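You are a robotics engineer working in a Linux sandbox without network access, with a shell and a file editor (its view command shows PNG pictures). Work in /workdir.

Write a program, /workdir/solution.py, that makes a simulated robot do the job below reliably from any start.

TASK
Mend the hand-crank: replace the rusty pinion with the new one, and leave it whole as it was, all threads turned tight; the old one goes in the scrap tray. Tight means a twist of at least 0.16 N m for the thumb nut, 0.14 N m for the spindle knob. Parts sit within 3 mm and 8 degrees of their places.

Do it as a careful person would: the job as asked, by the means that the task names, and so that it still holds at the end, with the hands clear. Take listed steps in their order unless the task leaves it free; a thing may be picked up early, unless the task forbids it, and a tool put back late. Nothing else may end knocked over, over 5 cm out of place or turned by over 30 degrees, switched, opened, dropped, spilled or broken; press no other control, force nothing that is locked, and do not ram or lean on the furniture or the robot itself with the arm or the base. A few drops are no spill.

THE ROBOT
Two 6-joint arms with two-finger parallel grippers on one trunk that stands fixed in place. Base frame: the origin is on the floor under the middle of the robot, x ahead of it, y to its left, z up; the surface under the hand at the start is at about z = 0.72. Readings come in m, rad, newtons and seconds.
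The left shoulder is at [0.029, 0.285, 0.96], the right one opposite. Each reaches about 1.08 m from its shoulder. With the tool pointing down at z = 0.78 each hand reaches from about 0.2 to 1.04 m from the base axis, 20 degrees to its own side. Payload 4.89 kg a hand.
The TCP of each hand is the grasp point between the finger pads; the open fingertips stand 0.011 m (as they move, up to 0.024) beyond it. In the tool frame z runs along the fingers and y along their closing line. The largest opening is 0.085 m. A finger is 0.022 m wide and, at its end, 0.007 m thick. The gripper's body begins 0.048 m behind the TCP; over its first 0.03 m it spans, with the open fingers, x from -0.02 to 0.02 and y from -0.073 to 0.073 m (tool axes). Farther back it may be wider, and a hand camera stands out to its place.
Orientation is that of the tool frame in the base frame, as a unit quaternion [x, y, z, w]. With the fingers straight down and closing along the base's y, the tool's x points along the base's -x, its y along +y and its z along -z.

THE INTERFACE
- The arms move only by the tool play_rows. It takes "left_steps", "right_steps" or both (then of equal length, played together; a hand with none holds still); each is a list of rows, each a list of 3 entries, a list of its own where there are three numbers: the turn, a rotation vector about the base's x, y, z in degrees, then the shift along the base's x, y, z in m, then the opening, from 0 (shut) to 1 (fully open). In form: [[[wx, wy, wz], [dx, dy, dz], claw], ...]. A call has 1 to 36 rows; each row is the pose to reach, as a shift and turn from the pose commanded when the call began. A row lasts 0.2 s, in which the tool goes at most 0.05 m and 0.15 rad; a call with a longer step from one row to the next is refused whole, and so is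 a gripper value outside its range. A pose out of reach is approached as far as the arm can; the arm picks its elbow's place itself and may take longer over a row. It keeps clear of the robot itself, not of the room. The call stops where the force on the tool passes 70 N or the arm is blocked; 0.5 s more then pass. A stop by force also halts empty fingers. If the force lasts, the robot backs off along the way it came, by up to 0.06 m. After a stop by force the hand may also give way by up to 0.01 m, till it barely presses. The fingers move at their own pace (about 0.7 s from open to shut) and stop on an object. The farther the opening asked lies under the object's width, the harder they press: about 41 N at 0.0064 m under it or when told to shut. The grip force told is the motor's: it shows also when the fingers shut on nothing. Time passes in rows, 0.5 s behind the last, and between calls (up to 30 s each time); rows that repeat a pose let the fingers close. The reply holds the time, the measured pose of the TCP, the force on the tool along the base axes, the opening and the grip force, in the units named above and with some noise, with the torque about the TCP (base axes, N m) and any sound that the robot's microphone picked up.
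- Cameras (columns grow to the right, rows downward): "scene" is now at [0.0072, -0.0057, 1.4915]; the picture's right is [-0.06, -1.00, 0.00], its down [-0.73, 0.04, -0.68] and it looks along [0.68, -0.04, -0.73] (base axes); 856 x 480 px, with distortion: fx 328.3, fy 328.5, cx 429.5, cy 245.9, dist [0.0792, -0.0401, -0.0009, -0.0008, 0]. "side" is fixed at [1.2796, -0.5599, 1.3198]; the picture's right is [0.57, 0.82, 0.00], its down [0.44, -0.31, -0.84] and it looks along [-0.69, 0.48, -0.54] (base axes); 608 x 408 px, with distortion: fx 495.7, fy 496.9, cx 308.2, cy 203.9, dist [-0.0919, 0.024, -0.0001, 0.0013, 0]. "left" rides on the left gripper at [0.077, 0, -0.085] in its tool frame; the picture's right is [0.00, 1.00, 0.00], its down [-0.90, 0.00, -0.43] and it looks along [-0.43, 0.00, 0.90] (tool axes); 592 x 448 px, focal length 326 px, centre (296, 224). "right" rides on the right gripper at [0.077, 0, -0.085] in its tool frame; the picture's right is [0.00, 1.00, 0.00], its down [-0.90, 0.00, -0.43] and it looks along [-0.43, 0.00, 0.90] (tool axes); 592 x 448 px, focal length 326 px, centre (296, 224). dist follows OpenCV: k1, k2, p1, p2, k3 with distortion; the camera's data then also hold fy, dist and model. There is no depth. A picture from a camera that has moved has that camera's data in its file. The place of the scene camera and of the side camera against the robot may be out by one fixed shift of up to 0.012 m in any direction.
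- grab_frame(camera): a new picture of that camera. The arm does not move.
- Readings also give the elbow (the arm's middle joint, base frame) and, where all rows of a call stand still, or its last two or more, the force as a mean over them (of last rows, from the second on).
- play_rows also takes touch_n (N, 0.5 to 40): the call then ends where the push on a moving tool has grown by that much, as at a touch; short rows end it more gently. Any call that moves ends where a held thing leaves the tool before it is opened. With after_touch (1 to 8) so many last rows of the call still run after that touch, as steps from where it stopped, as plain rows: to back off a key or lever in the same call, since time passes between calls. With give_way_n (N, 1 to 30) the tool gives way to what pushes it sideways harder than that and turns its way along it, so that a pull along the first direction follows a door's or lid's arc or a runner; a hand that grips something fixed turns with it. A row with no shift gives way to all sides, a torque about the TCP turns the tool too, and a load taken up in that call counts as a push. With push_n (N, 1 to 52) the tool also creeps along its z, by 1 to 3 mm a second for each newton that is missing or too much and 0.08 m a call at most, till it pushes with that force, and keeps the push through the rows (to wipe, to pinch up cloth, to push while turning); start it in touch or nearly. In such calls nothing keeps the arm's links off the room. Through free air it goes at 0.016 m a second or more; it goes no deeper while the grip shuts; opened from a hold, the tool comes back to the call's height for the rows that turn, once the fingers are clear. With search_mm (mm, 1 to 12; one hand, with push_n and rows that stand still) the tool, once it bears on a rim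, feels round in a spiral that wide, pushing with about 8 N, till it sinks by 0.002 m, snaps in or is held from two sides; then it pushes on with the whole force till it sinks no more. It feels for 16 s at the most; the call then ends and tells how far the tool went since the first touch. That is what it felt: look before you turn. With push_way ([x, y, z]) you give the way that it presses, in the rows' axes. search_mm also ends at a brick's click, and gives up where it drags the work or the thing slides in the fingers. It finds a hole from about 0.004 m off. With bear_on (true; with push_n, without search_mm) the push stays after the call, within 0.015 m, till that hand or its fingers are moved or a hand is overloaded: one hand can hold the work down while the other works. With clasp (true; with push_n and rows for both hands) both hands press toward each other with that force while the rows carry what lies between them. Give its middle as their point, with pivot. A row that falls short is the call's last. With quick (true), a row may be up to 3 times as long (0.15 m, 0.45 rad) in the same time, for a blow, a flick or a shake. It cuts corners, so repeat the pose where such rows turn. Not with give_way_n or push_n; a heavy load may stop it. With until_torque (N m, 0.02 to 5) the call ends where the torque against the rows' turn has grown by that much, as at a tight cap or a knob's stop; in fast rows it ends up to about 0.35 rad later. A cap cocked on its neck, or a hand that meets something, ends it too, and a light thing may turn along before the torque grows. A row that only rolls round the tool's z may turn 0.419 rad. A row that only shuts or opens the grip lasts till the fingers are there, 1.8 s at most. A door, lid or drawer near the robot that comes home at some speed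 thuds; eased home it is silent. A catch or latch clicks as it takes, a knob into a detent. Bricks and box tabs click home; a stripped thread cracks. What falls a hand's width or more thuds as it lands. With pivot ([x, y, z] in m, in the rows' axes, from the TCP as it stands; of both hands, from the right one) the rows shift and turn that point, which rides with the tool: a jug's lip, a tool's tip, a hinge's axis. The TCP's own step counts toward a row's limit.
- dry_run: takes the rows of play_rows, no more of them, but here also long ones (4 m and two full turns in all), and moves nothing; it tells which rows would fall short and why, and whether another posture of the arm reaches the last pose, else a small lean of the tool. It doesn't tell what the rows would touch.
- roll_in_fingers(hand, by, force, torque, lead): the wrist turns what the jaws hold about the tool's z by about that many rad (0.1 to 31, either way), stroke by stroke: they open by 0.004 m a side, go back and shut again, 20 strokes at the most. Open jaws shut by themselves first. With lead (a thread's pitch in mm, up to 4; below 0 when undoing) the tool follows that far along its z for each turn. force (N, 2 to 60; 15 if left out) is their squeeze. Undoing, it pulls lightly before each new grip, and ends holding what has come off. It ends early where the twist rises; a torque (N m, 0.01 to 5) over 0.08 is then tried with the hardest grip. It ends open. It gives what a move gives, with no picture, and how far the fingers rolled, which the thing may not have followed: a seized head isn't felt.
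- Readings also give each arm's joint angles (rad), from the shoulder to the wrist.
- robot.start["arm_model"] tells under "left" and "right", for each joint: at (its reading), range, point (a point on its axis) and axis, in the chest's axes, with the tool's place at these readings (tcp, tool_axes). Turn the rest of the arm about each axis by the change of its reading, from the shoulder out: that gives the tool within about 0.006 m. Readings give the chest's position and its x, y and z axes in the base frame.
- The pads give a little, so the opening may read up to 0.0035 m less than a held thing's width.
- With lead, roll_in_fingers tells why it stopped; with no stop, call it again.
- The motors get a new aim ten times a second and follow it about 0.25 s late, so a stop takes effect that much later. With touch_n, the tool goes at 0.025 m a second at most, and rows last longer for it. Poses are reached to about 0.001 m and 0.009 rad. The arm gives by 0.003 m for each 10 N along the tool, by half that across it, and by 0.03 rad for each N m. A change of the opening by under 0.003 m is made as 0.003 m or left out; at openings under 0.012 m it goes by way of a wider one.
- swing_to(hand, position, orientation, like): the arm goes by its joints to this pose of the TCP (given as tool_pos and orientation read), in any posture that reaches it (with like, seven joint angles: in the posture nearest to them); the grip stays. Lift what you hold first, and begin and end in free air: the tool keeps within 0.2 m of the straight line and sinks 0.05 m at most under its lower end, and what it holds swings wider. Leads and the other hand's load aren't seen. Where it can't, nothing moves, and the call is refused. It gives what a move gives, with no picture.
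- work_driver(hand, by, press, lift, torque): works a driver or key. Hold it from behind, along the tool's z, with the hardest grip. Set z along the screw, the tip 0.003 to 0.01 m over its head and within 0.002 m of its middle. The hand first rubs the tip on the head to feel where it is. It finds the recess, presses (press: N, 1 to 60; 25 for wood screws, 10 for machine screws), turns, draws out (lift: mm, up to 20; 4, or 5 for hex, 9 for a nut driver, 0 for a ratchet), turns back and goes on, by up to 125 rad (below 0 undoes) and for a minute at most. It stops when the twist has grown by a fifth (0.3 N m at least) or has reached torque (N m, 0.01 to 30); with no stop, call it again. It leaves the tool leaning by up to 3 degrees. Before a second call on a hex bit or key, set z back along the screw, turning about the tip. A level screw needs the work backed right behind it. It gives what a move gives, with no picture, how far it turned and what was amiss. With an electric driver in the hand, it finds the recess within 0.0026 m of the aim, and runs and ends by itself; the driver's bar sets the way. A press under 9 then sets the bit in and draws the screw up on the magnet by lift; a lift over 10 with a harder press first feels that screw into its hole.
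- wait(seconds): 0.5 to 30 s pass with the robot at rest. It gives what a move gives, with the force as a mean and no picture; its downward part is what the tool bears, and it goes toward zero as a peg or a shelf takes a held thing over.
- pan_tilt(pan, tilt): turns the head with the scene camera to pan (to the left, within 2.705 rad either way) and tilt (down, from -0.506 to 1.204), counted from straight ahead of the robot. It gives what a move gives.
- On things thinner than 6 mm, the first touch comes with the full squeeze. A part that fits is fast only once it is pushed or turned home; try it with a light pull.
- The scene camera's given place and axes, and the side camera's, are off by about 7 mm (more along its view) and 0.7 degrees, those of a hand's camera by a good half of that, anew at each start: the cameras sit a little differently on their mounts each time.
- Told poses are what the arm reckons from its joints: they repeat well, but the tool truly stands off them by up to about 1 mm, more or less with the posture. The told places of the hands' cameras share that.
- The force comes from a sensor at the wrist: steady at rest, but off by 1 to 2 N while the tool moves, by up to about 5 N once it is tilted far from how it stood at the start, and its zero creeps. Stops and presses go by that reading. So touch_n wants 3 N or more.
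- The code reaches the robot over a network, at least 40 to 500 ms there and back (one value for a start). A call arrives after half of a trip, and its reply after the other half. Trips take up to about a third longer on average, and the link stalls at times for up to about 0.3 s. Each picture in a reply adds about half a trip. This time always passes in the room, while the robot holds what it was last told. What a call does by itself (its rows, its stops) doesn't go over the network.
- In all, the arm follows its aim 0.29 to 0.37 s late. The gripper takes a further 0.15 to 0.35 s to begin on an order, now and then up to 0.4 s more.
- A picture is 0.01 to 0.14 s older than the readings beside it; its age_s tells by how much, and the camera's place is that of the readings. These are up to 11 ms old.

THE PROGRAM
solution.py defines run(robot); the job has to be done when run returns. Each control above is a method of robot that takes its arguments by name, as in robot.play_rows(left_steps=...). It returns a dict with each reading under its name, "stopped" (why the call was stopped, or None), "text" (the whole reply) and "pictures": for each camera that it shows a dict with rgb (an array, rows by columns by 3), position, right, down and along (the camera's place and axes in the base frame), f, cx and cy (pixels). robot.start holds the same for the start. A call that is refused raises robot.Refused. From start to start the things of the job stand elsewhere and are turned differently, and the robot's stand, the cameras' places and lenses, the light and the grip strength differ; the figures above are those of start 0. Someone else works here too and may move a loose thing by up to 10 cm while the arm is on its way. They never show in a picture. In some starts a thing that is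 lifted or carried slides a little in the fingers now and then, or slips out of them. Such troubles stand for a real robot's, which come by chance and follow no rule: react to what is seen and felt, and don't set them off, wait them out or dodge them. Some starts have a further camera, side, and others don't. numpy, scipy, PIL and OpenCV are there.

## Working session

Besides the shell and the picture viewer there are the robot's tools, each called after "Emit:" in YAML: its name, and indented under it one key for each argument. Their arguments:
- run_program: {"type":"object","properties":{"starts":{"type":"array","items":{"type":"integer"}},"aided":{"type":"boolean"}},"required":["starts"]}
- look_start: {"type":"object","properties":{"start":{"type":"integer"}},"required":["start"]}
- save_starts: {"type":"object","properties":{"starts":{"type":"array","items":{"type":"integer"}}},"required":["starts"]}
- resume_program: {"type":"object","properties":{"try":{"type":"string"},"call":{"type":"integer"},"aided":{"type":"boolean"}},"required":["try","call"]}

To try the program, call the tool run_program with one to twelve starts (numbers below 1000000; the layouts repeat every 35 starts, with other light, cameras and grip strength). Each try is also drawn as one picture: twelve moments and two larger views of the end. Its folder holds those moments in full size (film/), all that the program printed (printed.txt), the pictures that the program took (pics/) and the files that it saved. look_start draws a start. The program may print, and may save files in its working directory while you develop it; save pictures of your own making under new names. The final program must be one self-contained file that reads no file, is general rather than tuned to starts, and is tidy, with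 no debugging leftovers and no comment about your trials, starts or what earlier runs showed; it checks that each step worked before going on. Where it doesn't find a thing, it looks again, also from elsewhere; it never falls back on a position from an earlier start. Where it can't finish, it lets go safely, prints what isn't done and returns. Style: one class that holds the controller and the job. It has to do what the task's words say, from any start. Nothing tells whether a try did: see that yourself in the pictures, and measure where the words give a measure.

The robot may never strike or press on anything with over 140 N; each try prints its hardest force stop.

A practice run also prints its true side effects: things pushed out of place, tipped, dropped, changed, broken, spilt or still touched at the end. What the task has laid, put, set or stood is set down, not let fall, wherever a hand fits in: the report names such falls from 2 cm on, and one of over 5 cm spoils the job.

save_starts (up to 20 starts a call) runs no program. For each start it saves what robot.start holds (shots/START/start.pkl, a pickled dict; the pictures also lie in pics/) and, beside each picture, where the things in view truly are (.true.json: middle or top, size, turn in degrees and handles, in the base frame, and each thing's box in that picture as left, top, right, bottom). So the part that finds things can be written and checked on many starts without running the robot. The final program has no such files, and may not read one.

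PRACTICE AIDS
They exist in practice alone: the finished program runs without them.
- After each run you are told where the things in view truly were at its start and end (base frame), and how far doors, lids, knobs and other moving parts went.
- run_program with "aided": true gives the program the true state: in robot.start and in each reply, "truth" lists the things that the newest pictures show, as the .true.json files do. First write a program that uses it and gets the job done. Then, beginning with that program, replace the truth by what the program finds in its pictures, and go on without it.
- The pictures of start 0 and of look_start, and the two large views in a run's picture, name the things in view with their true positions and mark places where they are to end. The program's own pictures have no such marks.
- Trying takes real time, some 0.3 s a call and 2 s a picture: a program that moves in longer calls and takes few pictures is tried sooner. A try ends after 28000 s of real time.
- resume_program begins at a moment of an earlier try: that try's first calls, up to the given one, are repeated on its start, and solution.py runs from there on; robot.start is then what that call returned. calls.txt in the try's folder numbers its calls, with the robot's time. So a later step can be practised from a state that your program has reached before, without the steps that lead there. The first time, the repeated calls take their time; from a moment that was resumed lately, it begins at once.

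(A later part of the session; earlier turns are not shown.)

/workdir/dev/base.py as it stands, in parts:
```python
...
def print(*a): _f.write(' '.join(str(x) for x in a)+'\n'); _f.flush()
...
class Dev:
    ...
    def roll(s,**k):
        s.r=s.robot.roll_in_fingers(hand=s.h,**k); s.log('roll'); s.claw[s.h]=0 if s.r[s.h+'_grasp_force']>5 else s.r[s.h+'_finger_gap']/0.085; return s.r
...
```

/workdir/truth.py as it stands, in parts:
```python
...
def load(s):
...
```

View /workdir/m0.png

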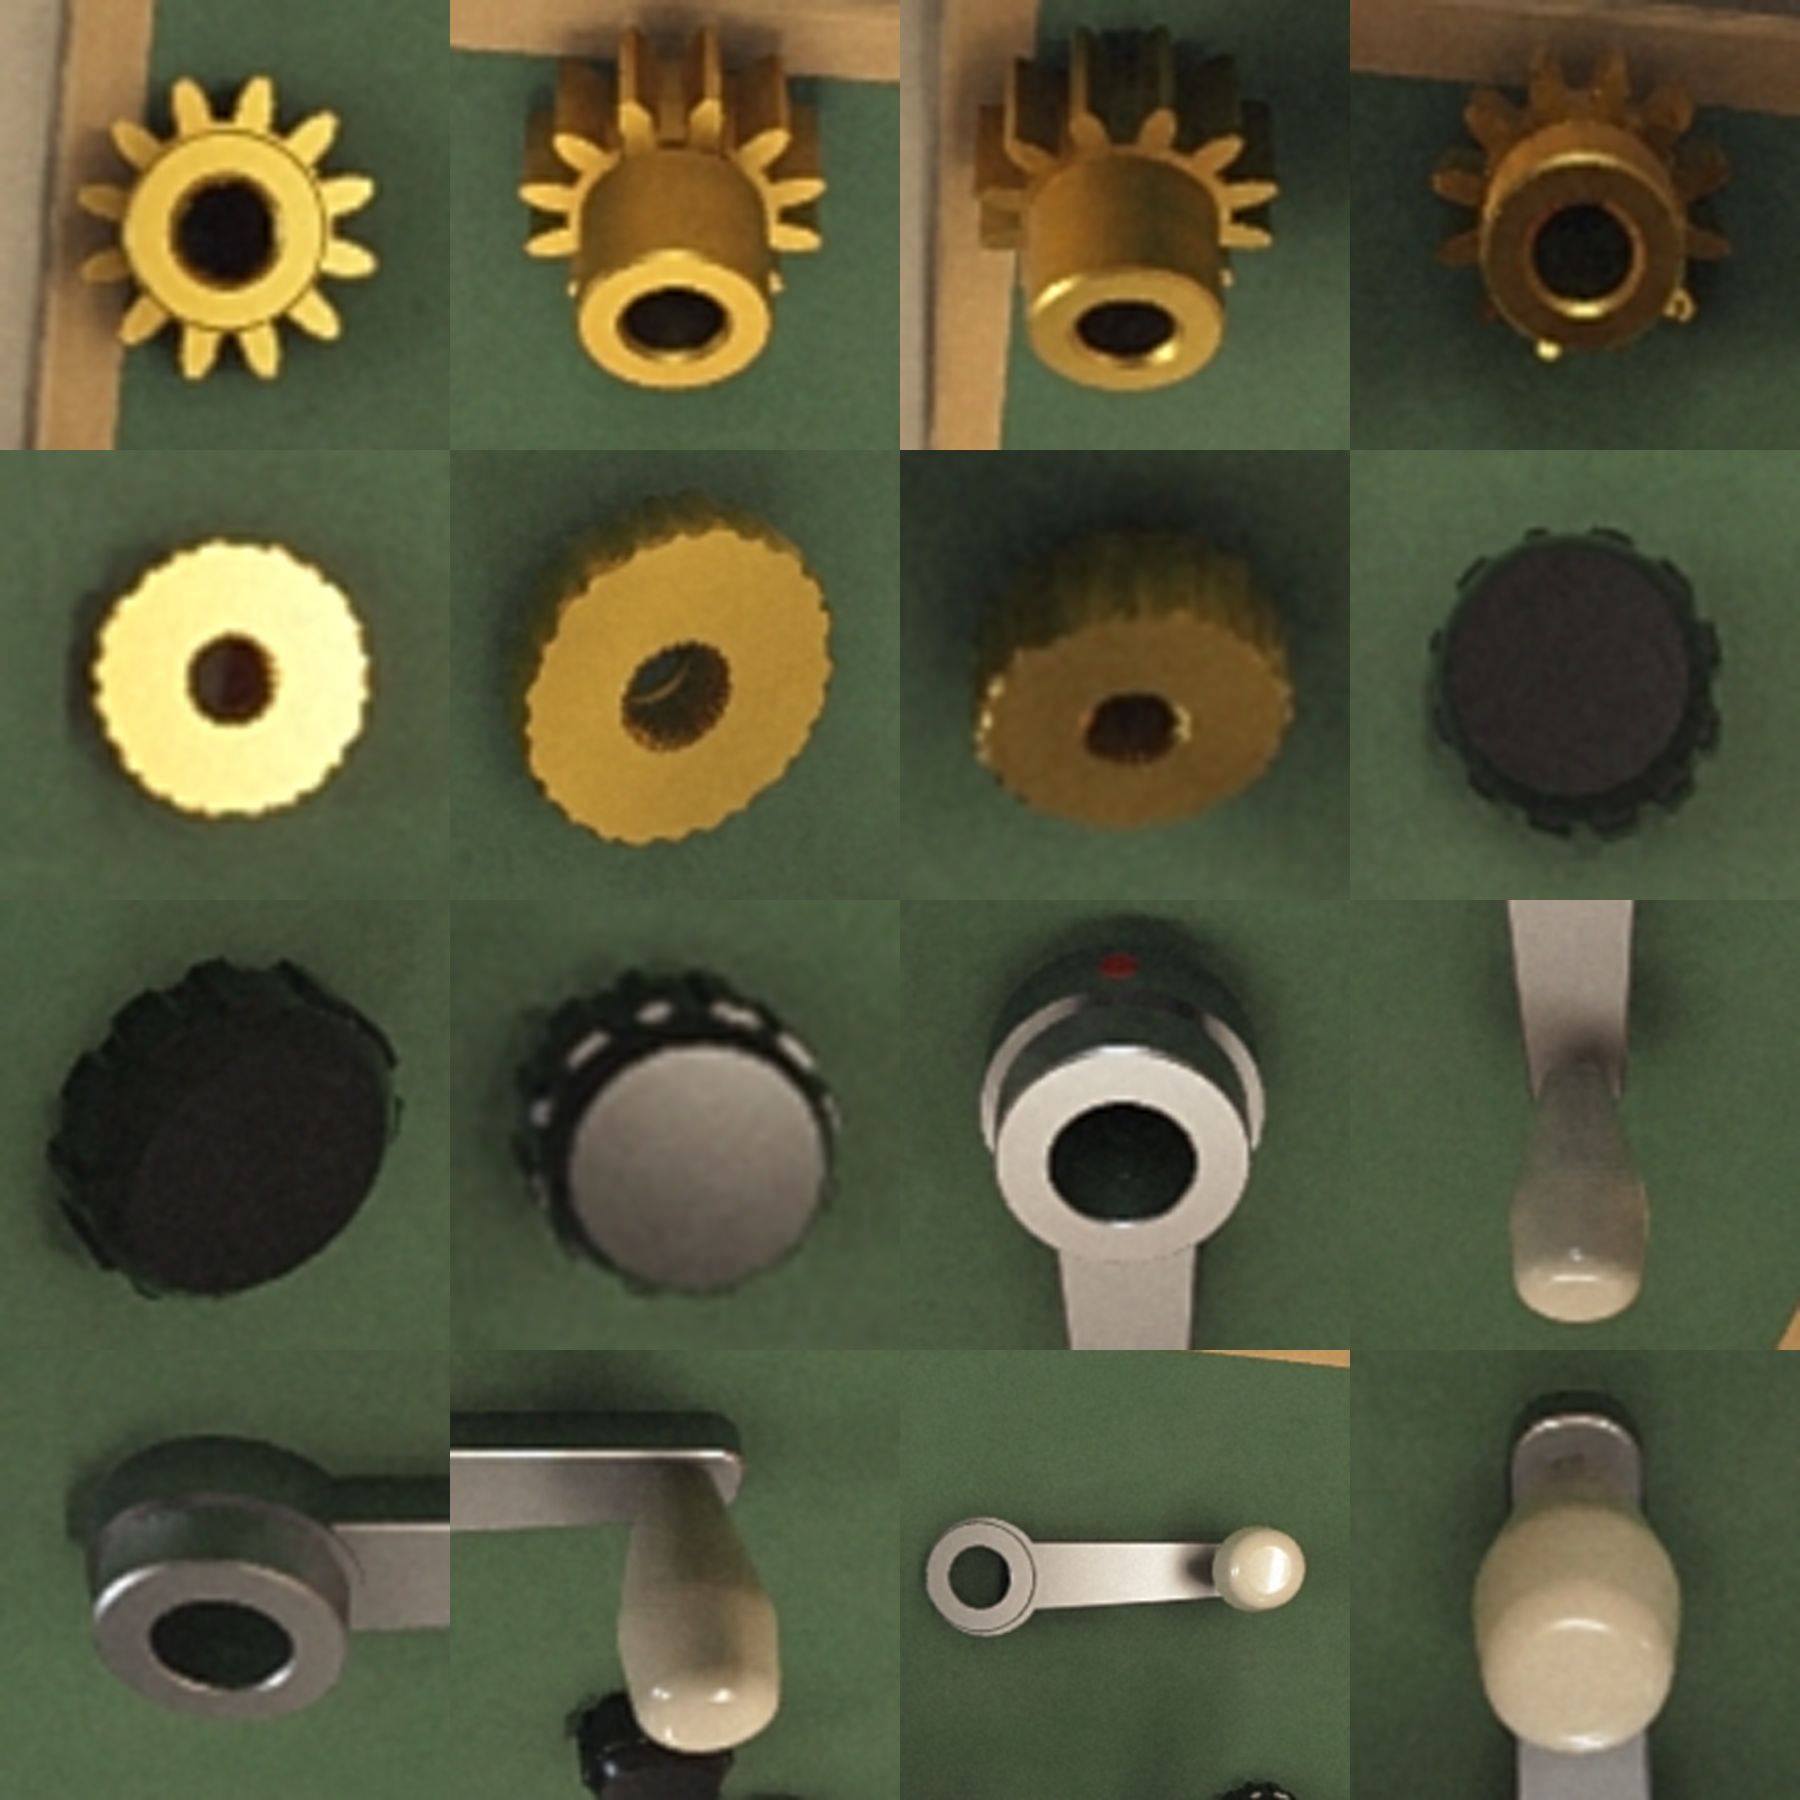

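View /workdir/m1.png

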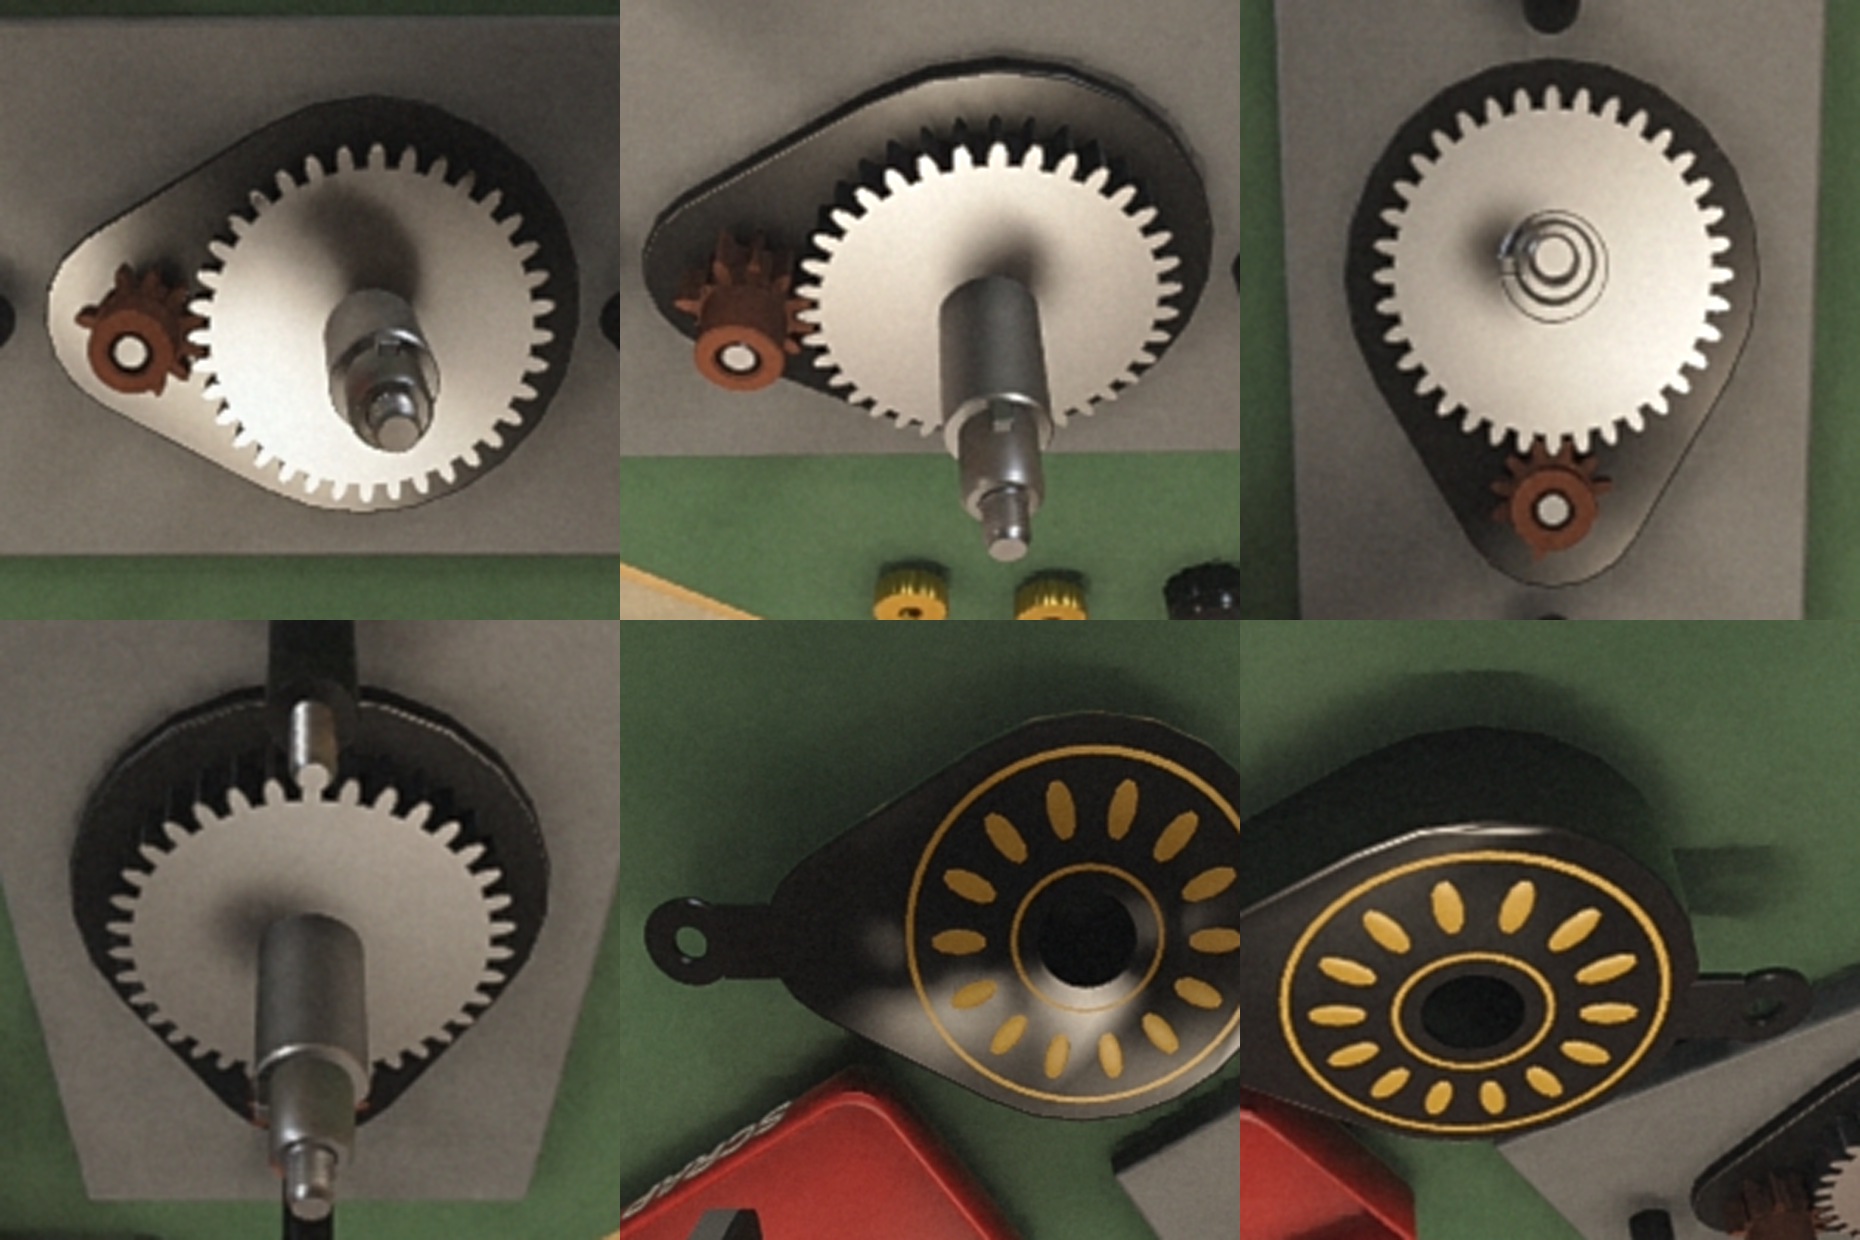

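```bash
mkdir -p /workdir/src; cd /workdir; cat > src/a_geom.py <<'E'
"""Mend the hand-crank: take it apart, swap the rusty pinion for the new one, build it up again."""
import itertools

import cv2
import numpy as np
from numpy.linalg import inv, norm
from scipy import ndimage
from scipy.spatial import ConvexHull
from scipy.spatial.transform import Rotation

MM = 0.001
UP = np.array([0.0, 0.0, 1.0])


# ---- Poses: 4 x 4 matrices, lengths in metres, angles in degrees ----

def shift(x=0.0, y=0.0, z=0.0):
    pose = np.eye(4)
    pose[:3, 3] = x, y, z
    return pose


def turn(x=0.0, y=0.0, z=0.0):
    pose = np.eye(4)
    pose[:3, :3] = cv2.Rodrigues(np.radians([x, y, z]))[0]
    return pose


def apply(pose, points):
    return np.asarray(points) @ pose[:3, :3].T + pose[:3, 3]


def turn_of(pose):
    return Rotation.from_matrix(pose[:3, :3]).as_rotvec(degrees=True)


def yaw_of(pose):
    return np.degrees(np.arctan2(pose[1, 0] - pose[0, 1], pose[0, 0] + pose[1, 1]))


def tilt_of(pose):
    return np.degrees(np.arccos(np.clip(pose[2, 2], -1, 1)))


def wrap(angle, period=360):
    return (angle + period / 2) % period - period / 2


def lean(towards, angle):
    """The turn that tips the vertical by angle towards a heading."""
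    return turn(z=towards) @ turn(y=angle) @ turn(z=-towards)


def lattice(reach, step, heights=(0.0,)):
    """Offsets that fill a disc, at each of the heights."""
    line = np.arange(-round(reach / step), round(reach / step) + 1) * step
    points = np.stack(np.meshgrid(line, line, heights), -1).reshape(-1, 3)
    return points[norm(points[:, :2], axis=1) <= reach + step / 2]


# ---- Shapes: the edges a camera can see and the convex solids that hide them ----
# Outlines run anticlockwise and are given in mm. Each edge sample holds its place, its
# direction, the normal of its face and, on a curved wall, the normal of the next face.

def circle(radius, x=0.0, y=0.0, corners=32):
    angles = np.arange(corners) * 2 * np.pi / corners
    return np.c_[np.cos(angles), np.sin(angles)] * radius + (x, y)


def box(x0, x1, y0, y1):
    return np.array([(x0, y0), (x1, y0), (x1, y1), (x0, y1)], float)


def hull(*outlines):
    points = np.vstack(outlines)
    return points[ConvexHull(points).vertices]


def around(outline, count):
    return [outline @ turn(z=360 * i / count)[:2, :2].T for i in range(count)]


def tooth(*profile):
    """A gear tooth along x from its (radius, half width) pairs."""
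    flank = np.array(profile, float)
    return np.vstack([flank * (1, -1), flank[::-1]])


def rim(outline, z, facing=1, step=1.5):
    """The border of a flat face."""
    sides = np.roll(outline, -1, 0) - outline
    lengths = norm(sides, axis=1)
    ends = np.cumsum(lengths)
    count = round(ends[-1] / step)
    way = (np.arange(count) + 0.5) * ends[-1] / count
    side = np.searchsorted(ends, way)
    edges = np.zeros((count, 4, 3))
    edges[:, 1, :2] = sides[side] / lengths[side, None]
    edges[:, 0, :2] = (outline[side] + edges[:, 1, :2] * (way - ends[side] + lengths[side])[:, None]) * MM
    edges[:, 0, 2], edges[:, 2, 2] = z * MM, facing
    return edges, []


def wall_normals(outline):
    sides = np.roll(outline, -1, 0) - outline
    return np.c_[sides[:, 1], -sides[:, 0], np.zeros(len(sides))] / norm(sides, axis=1)[:, None]


def solid(outline, low, high):
    """A convex prism that only hides what lies behind it, as planes with the inside below zero."""
    normals = wall_normals(outline)
    walls = np.c_[normals, -np.sum(normals[:, :2] * outline, 1) * MM]
    return np.zeros((0, 4, 3)), [np.vstack([walls, (0, 0, 1, -high * MM), (0, 0, -1, low * MM)])]


def prism(outline, low, high, step=1.5):
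    """A convex prism with both of its rims and the contour of its wall."""
    normals = wall_normals(outline)
    wall = [[(*corner * MM, z * MM), UP, normals[i], normals[i - 1]]
            for i, corner in enumerate(outline) for z in np.arange(low + step, high - step / 2, step)]
    return join(solid(outline, low, high), rim(outline, high, 1, step), rim(outline, low, -1, step),
                (np.reshape(wall, (-1, 4, 3)), []))


def join(*shapes):
    return np.concatenate([edges for edges, _ in shapes]), [planes for _, solids in shapes for planes in solids]


def moved(pose, shape):
    edges = shape[0] @ pose[:3, :3].T
    edges[:, 0] += pose[:3, 3]
    return edges, [planes @ inv(pose) for planes in shape[1]]


def hidden(points, eye, solids, margin):
    """Which points have one of the solids, grown by the margin, between them and the eye."""
    covered = np.zeros(len(points), bool)
    for planes in solids:
        outside = points @ planes[:, :3].T + planes[:, 3] - margin
        rate = (eye - points) @ planes[:, :3].T + 1e-12
        crossing = -outside / rate
        enters = np.where(rate < 0, crossing, 0).max(1, initial=0)
        covered |= enters < np.where(rate > 0, crossing, 1).min(1, initial=1)
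    return covered

E
cat > dev/eng.py <<'E'
# stand-alone copy of the fitting maths, for measuring shapes
exec(open('/workdir/src/a_geom.py').read())
import json
def mkview(c,tool=None,gap=0.085):
    cam=np.eye(4); cam[:3,:3]=Rotation.from_matrix(np.c_[c['right'],c['down'],c['along']]).as_matrix(); cam[:3,3]=c['position']
    lab=cv2.GaussianBlur(cv2.cvtColor(c['rgb'].astype(np.float32)/255,cv2.COLOR_RGB2Lab),(0,0),0.6)
    return dict(rgb=c['rgb'],lab=lab,told=cam,f=c['f'],c=np.array([c['cx'],c['cy']]),tool=tool,gap=gap)
def loadview(f):
    c=json.load(open(f+'.json')); c['rgb']=cv2.imread(f+'.png')[:,:,::-1].copy(); m=c['meta']
    T=shift(*m['pos']); T[:3,:3]=Rotation.from_quat(m['quat']).as_matrix()
    return mkview(c,T,m['gap'])
def fingers(gap):
    h=gap/2/MM; tip=np.interp(gap,[0.028,0.042,0.06,0.078,0.085],[24,22.2,18.9,13.6,10.8])
    one=join(solid(box(-11,11,h,h+8),tip-38,tip),solid(box(-10,10,h,h+15),tip-45,tip-8),solid(box(-19,19,h*0.8,h+45),-70,tip-38))
    return join(one,moved(turn(z=180),one))
def sample(im,uv): 
    uv=uv.astype(np.float32); return cv2.remap(im,uv[...,0],uv[...,1],cv2.INTER_LINEAR,borderMode=cv2.BORDER_REPLICATE)
def seen(v,mount,shape,pose,others=()):
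    cam=v['told']@mount; rel=inv(cam)@pose; eye=inv(rel)[:3,3]; e=shape[0]
    ray=eye-e[:,0]; a=np.sum(e[:,2]*ray,1); b=np.sum(e[:,3]*ray,1)
    idx=np.flatnonzero(a*b<=0); w=np.where((a>0)&(b==0),1,0.25)
    idx=idx[~hidden(e[idx,0],eye,shape[1],-0.15*MM)]
    idx=idx[~hidden(e[idx,0],eye,moved(inv(pose)@v['tool'],fingers(v['gap']))[1]+[p@pose for p in others],1.5*MM)]
    X=apply(rel,e[idx,0]); uv=v['c']+v['f']*X[:,:2]/X[:,2:]
    t=e[idx,1]@rel[:3,:3].T; d=t[:,:2]-X[:,:2]/X[:,2:]*t[:,2:]; L=norm(d,axis=1); n=np.c_[-d[:,1],d[:,0]]/(L[:,None]+1e-9)
    ok=(X[:,2]>0.02)&(uv>4).all(1)&(uv<np.array(v['lab'].shape[1::-1])-5).all(1)
    return idx[ok],X[ok],uv[ok],n[ok],(w[idx]*np.minimum(L,1))[ok],rel
def offsets(v,uv,n,reach):
    s=np.arange(-reach-1.5,reach+1.6,0.5); line=uv[:,None]+n[:,None]*s[None,:,None]; t=(n[:,::-1]*(0.8,-0.8))[:,None]
    pr=sum(sample(v['lab'],line+k*t) for k in(-1,0,1))/3
    g=norm(pr[:,4:]+pr[:,3:-1]-pr[:,1:-3]-pr[:,:-4],axis=2)/3; s=s[3:-3]
    l,m,r=g[:,:-2],g[:,1:-1],g[:,2:]
    sc=np.where((m>=l)&(m>r),m/(m+6),0)*np.exp(-(s/reach)**2); k=sc.argmax(1); i=np.arange(len(k))
    l,m,r=l[i,k],m[i,k],r[i,k]
    return s[k]+0.25*np.clip((r-l)/(2*m-l-r+1e-6),-1,1),np.where(sc[i,k]>0,m**2/(m**2+9),0)
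def jac(v,X,n): return v['f']/X[:,2:]*np.c_[n,-np.sum(n*X[:,:2],1)/X[:,2]]
def step(x): return shift(*x[:3])@turn(*np.degrees(x[3:]))
def draw(v,mount,items,scale=3,crop=None):
    im=cv2.resize(v['rgb'][:,:,::-1],None,fx=scale,fy=scale,interpolation=cv2.INTER_CUBIC); al=[]
    for sh,p in items:
        idx,X,uv,n,w,rel=seen(v,mount,sh,p); al.append(uv)
        for q,ww in zip(uv,w): cv2.circle(im,tuple(np.round(((q+0.5)*scale-0.5)*8).astype(int)),8,(255,255,0) if ww>0.3 else (255,0,255),-1,cv2.LINE_AA,3)
    if crop:
        al=np.vstack(al); c=(al.min(0)+al.max(0))/2*scale; r=int(((al.max(0)-al.min(0)).max()/2+8)*scale)
        im=cv2.resize(cv2.getRectSubPix(im,(2*r,2*r),tuple(c)),(crop,crop),interpolation=cv2.INTER_AREA)
    return im
E
cat > dev/dims.py <<'E'
exec(open('/workdir/dev/eng.py').read())
import pickle,sys
V=[loadview(f'/workdir/data/model/{i:02d}') for i in range(28)]
exec(open('/workdir/dev/dimdefs.py').read())
F=0.727
poses=dict(plate=shift(.710,-.1015,F)@turn(z=34),cover=shift(.844-.013,-.17,F),arm=shift(.489,-.084,F)@turn(z=2)@shift(0,-.030),knob=shift(.56,-.04,F),nut=shift(.599,-.009,F),nut2=shift(.64,.01,F),pinion=shift(.551,-.199,F)@turn(z=106))
G['nut2']=G['nut']
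use=dict(plate=range(9),cover=[2,4,7,8,9,10,11,12],arm=[16,17,18,19,24],knob=[4,7,13,14,15,18,19],nut=[0,2,3,4,7,13,14,15],nut2=[0,2,3,4,7,13,14,15],pinion=[16,20,21,22,23])
sh={k:join(*g.values()) for k,g in G.items()}; lab={k:np.concatenate([[i]*len(s[0]) for i,s in enumerate(g.values())]).astype(int) for k,g in G.items()}
mount=np.eye(4); names=list(poses)
def rows(k,reach):
    out=[]
    for i in use[k]:
        v=V[i]; idx,X,uv,n,w,rel=seen(v,mount,sh[k],poses[k]); d,s=offsets(v,uv,n,reach); g=jac(v,X,n); go=g@rel[:3,:3]; P=sh[k][0][idx,0]; t=sh[k][0][idx,1]
        w=w*s/(1+(d/(0.25*reach))**2); out_n=np.where(np.abs(t[:,2:])>0.5,sh[k][0][idx,2],np.cross(t,UP))
        out.append(np.c_[go,np.cross(P,go),-g,-np.cross(X,g),d,w,lab[k][idx],np.sum(go*out_n,1),go[:,2],np.full(len(d),i)])
    return np.vstack(out)
for it,reach in enumerate([14,12,10,8,6,5,4,3,3,5,4,3,3,2,2,2,2,2]):
    act=names[:1] if it<9 else names; N=6+6*len(act); H=np.eye(N)*1; b=np.zeros(N)
    for j,k in enumerate(act):
        r=rows(k,reach); J=np.zeros((len(r),N)); J[:,:6]=r[:,6:12]*(k in('plate','cover') and (it>12 or k=='plate')); J[:,6+6*j:12+6*j]=r[:,:6]
        w=r[:,13]*((r[:,14]<1) if it<5 else 1); H+=J.T@(J*w[:,None]); b+=J.T@(w*r[:,12])
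        for a in ((3,4) if k=='plate' and it>5 else (2,3,4)): H[6+6*j+a,6+6*j+a]+=1e15
    x=np.linalg.solve(H,b); mount=mount@step(x[:6])
    for j,k in enumerate(act): poses[k]=poses[k]@step(x[6+6*j:12+6*j])
    for k in names: poses[k][2,3]=poses['plate'][2,3]
print('mount',np.round(mount[:3,3]*1000,2),np.round(turn_of(mount),3))
for k in names:
    r=rows(k,2); print(k,np.round(poses[k][:3,3],4),round(yaw_of(poses[k]),2),'rms',np.sqrt(np.average(r[:,12]**2,weights=r[:,13])).round(3))
    for i,g in enumerate(G[k]):
        q=r[r[:,14]==i]
        if len(q)<5: continue
        A=q[:,15:17]; w=q[:,13]; x=np.linalg.solve(A.T@(A*w[:,None])+np.eye(2)*1e5,A.T@(w*q[:,12])); x1=(A[:,0]*w)@q[:,12]/((A[:,0]**2)@w)
        print('    %-10s n%4d w%.2f grow %.2f dz %.2f (grow alone %.2f) rms %.2f'%(g,len(q),w.mean(),x[0]*1e3,x[1]*1e3,x1*1e3,np.sqrt(np.average((q[:,12]-A@x)**2,weights=w))))
    s=''
    for i in use[k]:
        q=r[r[:,17]==i]; A=q[:,[0,1,5]]; w=q[:,13]; x=np.linalg.solve(A.T@(A*w[:,None])+np.eye(3)*1e3,A.T@(w*q[:,12])); s+=' %d:(%.2f %.2f %.1f)'%(i,x[0]*1e3,x[1]*1e3,np.degrees(x[2]))
    print('   ',s)
pickle.dump((mount,poses),open('/workdir/data/model/fit.pkl','wb'))
L=[('plate',0),('plate',3),('plate',4),('cover',10),('cover',11),('arm',16),('arm',17),('arm',18),('knob',13),('knob',15),('nut',14),('pinion',22)]
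ims=[draw(V[i],mount,[(sh[k],poses[k])],3 if k in('plate','cover') else 4 if k=='arm' else 6,600) for k,i in L]
cv2.imwrite('/workdir/m0.png',np.vstack([np.hstack(ims[i*3:i*3+3]) for i in range(4)]))
E
cat > dev/dimdefs.py <<'E'
def parts(name,o,a,b,step=1.5):
    e,s=prism(o,a,b,step); wall=np.abs(e[:,3]).sum(1)>0
    return {name+' top':(e[~wall&(e[:,2,2]>0)],s),name+' bot':(e[~wall&(e[:,2,2]<0)],[]),name+' wall':(e[wall],[])}
drop=hull(circle(44),circle(17,48))
G={}
gt=tooth((32.5,1.6),(35.5,1.3),(37.5,0.6))
G['plate']={**parts('slab',box(-93,93,-60,60),0,12,3),'seat':rim(drop-(13,0),16,1,3),'gear':join(rim(np.vstack(around(gt,36))-(13,0),26),solid(circle(35,-13),16,26)),
  'hub':join(solid(circle(10,-13),26,57),rim(circle(10,-13),57)),'shaft':join(solid(circle(7,-13),57,74),rim(circle(7,-13),74)),'spin':join(solid(circle(3.5,-13),74,84),rim(circle(2.5,-13),84)),
  'posts':join(*[solid(circle(6,x),12,42) for x in(-71,71)]),'studs':join(*[join(solid(circle(3,x),42,55),rim(circle(2.3,x),55)) for x in(-71,71)]),
  'rusty':join(solid(circle(8.2,35),26,39),rim(circle(8.2,35),39)),'pin':rim(circle(2.5,35),39)}
G['cover']={**parts('drop',drop,0,29,3),'petals':join(*[rim(o,29) for o in around(circle(np.array([5,2.2]),26.5),14)]),'R out':rim(circle(37.7),29,1,3),'R in':rim(circle(36.3),29,1,3),'r out':rim(circle(15.7),29,1,3),'r in':rim(circle(14.3),29,1,3),'hole':rim(circle(11),29),
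  'ears':join(*[join(solid(circle(9.5,x),26,29),rim(circle(9.5,x),29)) for x in(-58,84)],solid(box(-58,84,-7.5,7.5),26,28.9),solid(box(-53,-42,-7.5,7.5),26,29.5),solid(box(62,79,-7.5,7.5),26,29.5)),'earhole':join(*[rim(circle(4,x),29) for x in(-58,84)])}
G['arm']={**parts('base',circle(15.5),0,8),**parts('hub',circle(13),8,17),'bore':rim(circle(7.8),17),**parts('bar',hull(circle(9),circle(7,0,68)),0,7.5),**parts('grip',circle(8.5,0,68),26,43)}
G['knob']={**parts('body',circle(13.5),0,11),**parts('cap',circle(11.5),11,15)}
G['nut']={**parts('body',circle(11.7),0,12),'bore':rim(circle(3.8),12)}
pt=tooth((8.3,1.3),(11.5,1.3),(13.6,0.5))
G['pinion']={'teeth':join(rim(np.vstack(around(pt,12)),10,1,1),*[solid(o,0,10) for o in around(pt,12)]),'teethbot':rim(np.vstack(around(pt,12)),0,-1),**parts('hub',circle(8.2),0,23,1),'bore':rim(circle(4.2),23,1,1)}
E
time python3 dev/dims.py
```

```text
mount [-1.2  -1.11 -7.36] [0.22  0.033 0.196]
plate [ 0.7101 -0.1022  0.7251] 33.87 rms 0.597
    slab top   n1728 w0.32 grow -0.16 dz -0.58 (grow alone -0.21) rms 0.37
    slab bot   n 186 w0.06 grow -0.12 dz 0.76 (grow alone -0.18) rms 0.39
    slab wall  n  14 w0.01 grow -0.56 dz 0.00 (grow alone -0.66) rms 0.48
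    seat       n 843 w0.07 grow 0.18 dz -0.18 (grow alone 0.17) rms 0.86
    gear       n2895 w0.33 grow 0.23 dz 0.62 (grow alone 0.21) rms 0.44
    hub        n 292 w0.26 grow 0.07 dz 0.29 (grow alone 0.06) rms 0.58
    shaft      n 235 w0.34 grow 0.00 dz 0.14 (grow alone 0.01) rms 0.50
    spin       n  90 w0.24 grow 0.24 dz 0.25 (grow alone 0.21) rms 0.49
    studs      n 180 w0.31 grow 0.00 dz 0.31 (grow alone 0.02) rms 0.58
    rusty      n 276 w0.34 grow 0.12 dz 0.59 (grow alone 0.10) rms 0.47
    pin        n  80 w0.44 grow 0.22 dz 0.27 (grow alone 0.20) rms 0.41
     0:(0.00 -0.02 0.0) 1:(0.04 -0.02 0.0) 2:(-0.03 0.03 0.0) 3:(0.03 0.02 0.0) 4:(0.05 0.00 -0.0) 5:(0.04 -0.02 0.0) 6:(-0.02 -0.02 0.0) 7:(-0.03 0.02 -0.0) 8:(0.02 -0.06 -0.0)
cover [ 0.8313 -0.1705  0.7251] 0.17 rms 0.578
    drop top   n 662 w0.32 grow -0.02 dz 0.09 (grow alone -0.01) rms 0.49
    drop bot   n 220 w0.03 grow -0.14 dz 1.01 (grow alone -0.31) rms 0.71
    drop wall  n  85 w0.02 grow -0.24 dz -0.00 (grow alone -0.24) rms 0.62
    petals     n1769 w0.34 grow 0.15 dz 0.42 (grow alone 0.11) rms 0.54
    R out      n 599 w0.41 grow 0.03 dz -0.19 (grow alone -0.00) rms 0.54
    R in       n 577 w0.32 grow 0.12 dz 0.62 (grow alone 0.14) rms 0.43
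    r out      n 264 w0.44 grow -0.00 dz -0.13 (grow alone -0.00) rms 0.52
    r in       n 240 w0.35 grow 0.09 dz 0.63 (grow alone 0.10) rms 0.46
    hole       n 368 w0.15 grow -0.14 dz 0.33 (grow alone -0.09) rms 0.61
    ears       n 352 w0.41 grow 0.07 dz -0.14 (grow alone 0.04) rms 0.45
    earhole    n 221 w0.20 grow -0.21 dz 0.22 (grow alone -0.22) rms 0.52
     2:(0.03 -0.04 -0.1) 4:(0.03 -0.11 -0.0) 7:(0.12 -0.11 -0.0) 8:(0.07 -0.07 -0.0) 9:(-0.01 0.00 0.0) 10:(0.04 -0.03 -0.0) 11:(-0.08 0.17 -0.0) 12:(-0.00 0.04 0.0)
arm [ 0.49   -0.1143  0.7251] 1.36 rms 0.492
    base top   n 236 w0.27 grow -0.14 dz 0.16 (grow alone -0.14) rms 0.53
    base bot   n 121 w0.03 grow -0.23 dz 0.41 (grow alone -0.28) rms 0.60
    base wall  n  36 w0.02 grow -0.13 dz 0.00 (grow alone -0.13) rms 0.68
    hub top    n 270 w0.39 grow 0.13 dz 0.11 (grow alone 0.12) rms 0.46
    hub bot    n 132 w0.06 grow 0.11 dz 0.46 (grow alone -0.01) rms 0.61
    hub wall   n  50 w0.05 grow 0.04 dz 0.00 (grow alone 0.04) rms 0.62
    bore       n 165 w0.53 grow -0.09 dz 0.07 (grow alone -0.09) rms 0.37
    bar top    n 382 w0.48 grow -0.10 dz 0.09 (grow alone -0.11) rms 0.34
    bar bot    n 100 w0.07 grow 0.20 dz 0.74 (grow alone -0.07) rms 0.45
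    bar wall   n  16 w0.04 grow -0.17 dz -0.00 (grow alone -0.18) rms 0.59
    grip top   n 162 w0.13 grow 0.01 dz -0.16 (grow alone 0.01) rms 0.75
    grip bot   n  95 w0.03 grow -0.05 dz 0.14 (grow alone -0.08) rms 0.70
    grip wall  n  96 w0.03 grow 0.19 dz 0.00 (grow alone 0.19) rms 0.61
     16:(-0.10 -0.12 -0.0) 17:(0.22 0.07 -0.1) 18:(0.07 0.04 0.1) 19:(-0.02 -0.12 0.0) 24:(-0.04 0.22 0.0)
knob [ 0.5597 -0.0395  0.7251] -0.18 rms 0.52
    body top   n 301 w0.23 grow -0.03 dz -0.03 (grow alone -0.03) rms 0.53
    body bot   n 193 w0.03 grow -0.27 dz -0.30 (grow alone -0.20) rms 0.83
    body wall  n  84 w0.06 grow -0.09 dz -0.00 (grow alone -0.09) rms 0.50
    cap top    n 336 w0.25 grow -0.01 dz 0.07 (grow alone 0.02) rms 0.45
    cap bot    n 171 w0.01 grow 0.14 dz 0.13 (grow alone 0.11) rms 0.63
    cap wall   n  28 w0.01 grow 0.16 dz -0.00 (grow alone 0.17) rms 1.04
     4:(-0.07 -0.18 0.1) 7:(0.08 0.00 -0.0) 13:(-0.01 0.00 -0.0) 14:(-0.01 -0.26 0.0) 15:(-0.16 -0.04 0.1) 18:(0.26 0.04 0.0) 19:(-0.03 0.11 0.2)
nut [ 0.5991 -0.009   0.7251] 27.29 rms 0.589
    body top   n 392 w0.35 grow -0.23 dz 0.37 (grow alone -0.16) rms 0.47
    body bot   n 196 w0.04 grow -0.11 dz -0.40 (grow alone -0.00) rms 0.69
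    body wall  n 112 w0.02 grow -0.39 dz -0.00 (grow alone -0.39) rms 0.55
    bore       n 128 w0.37 grow -0.19 dz 0.43 (grow alone -0.12) rms 0.46
     0:(-0.17 0.31 0.1) 2:(-0.02 0.07 0.1) 3:(0.25 0.25 -0.0) 4:(-0.03 0.03 0.1) 7:(-0.02 0.04 0.1) 13:(-0.06 -0.17 0.1) 14:(0.08 -0.19 0.0) 15:(-0.10 -0.22 0.1)
nut2 [0.6397 0.0101 0.7251] 26.74 rms 0.584
    body top   n 392 w0.38 grow -0.21 dz 0.36 (grow alone -0.14) rms 0.46
    body bot   n 202 w0.02 grow -0.07 dz -0.53 (grow alone 0.15) rms 0.78
    body wall  n 112 w0.02 grow -0.31 dz -0.00 (grow alone -0.32) rms 0.60
    bore       n 128 w0.34 grow -0.12 dz 0.40 (grow alone -0.08) rms 0.55
     0:(-0.12 0.27 0.1) 2:(-0.11 0.13 0.1) 3:(0.30 0.27 -0.0) 4:(-0.13 0.09 0.1) 7:(-0.06 0.04 0.1) 13:(-0.07 -0.18 0.0) 14:(0.31 -0.56 0.1) 15:(-0.01 -0.07 0.1)
pinion [ 0.5515 -0.1995  0.7251] 106.05 rms 0.658
    teeth      n 608 w0.27 grow 0.08 dz 0.39 (grow alone 0.05) rms 0.62
    teethbot   n 163 w0.04 grow 0.17 dz 0.48 (grow alone 0.07) rms 0.64
    hub top    n 255 w0.29 grow 0.04 dz 0.37 (grow alone 0.01) rms 0.58
    hub bot    n  24 w0.06 grow 0.04 dz 0.01 (grow alone 0.04) rms 0.51
    hub wall   n 134 w0.05 grow 0.08 dz 0.00 (grow alone 0.08) rms 0.58
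    bore       n 130 w0.38 grow 0.02 dz 0.27 (grow alone 0.03) rms 0.49
     16:(-0.57 0.04 0.0) 20:(-0.04 0.13 0.0) 21:(-0.10 -0.32 -0.0) 22:(0.32 -0.14 0.1) 23:(0.01 0.04 0.0)
real	0m2.287s
user	0m3.198s
sys	0m0.211s
```

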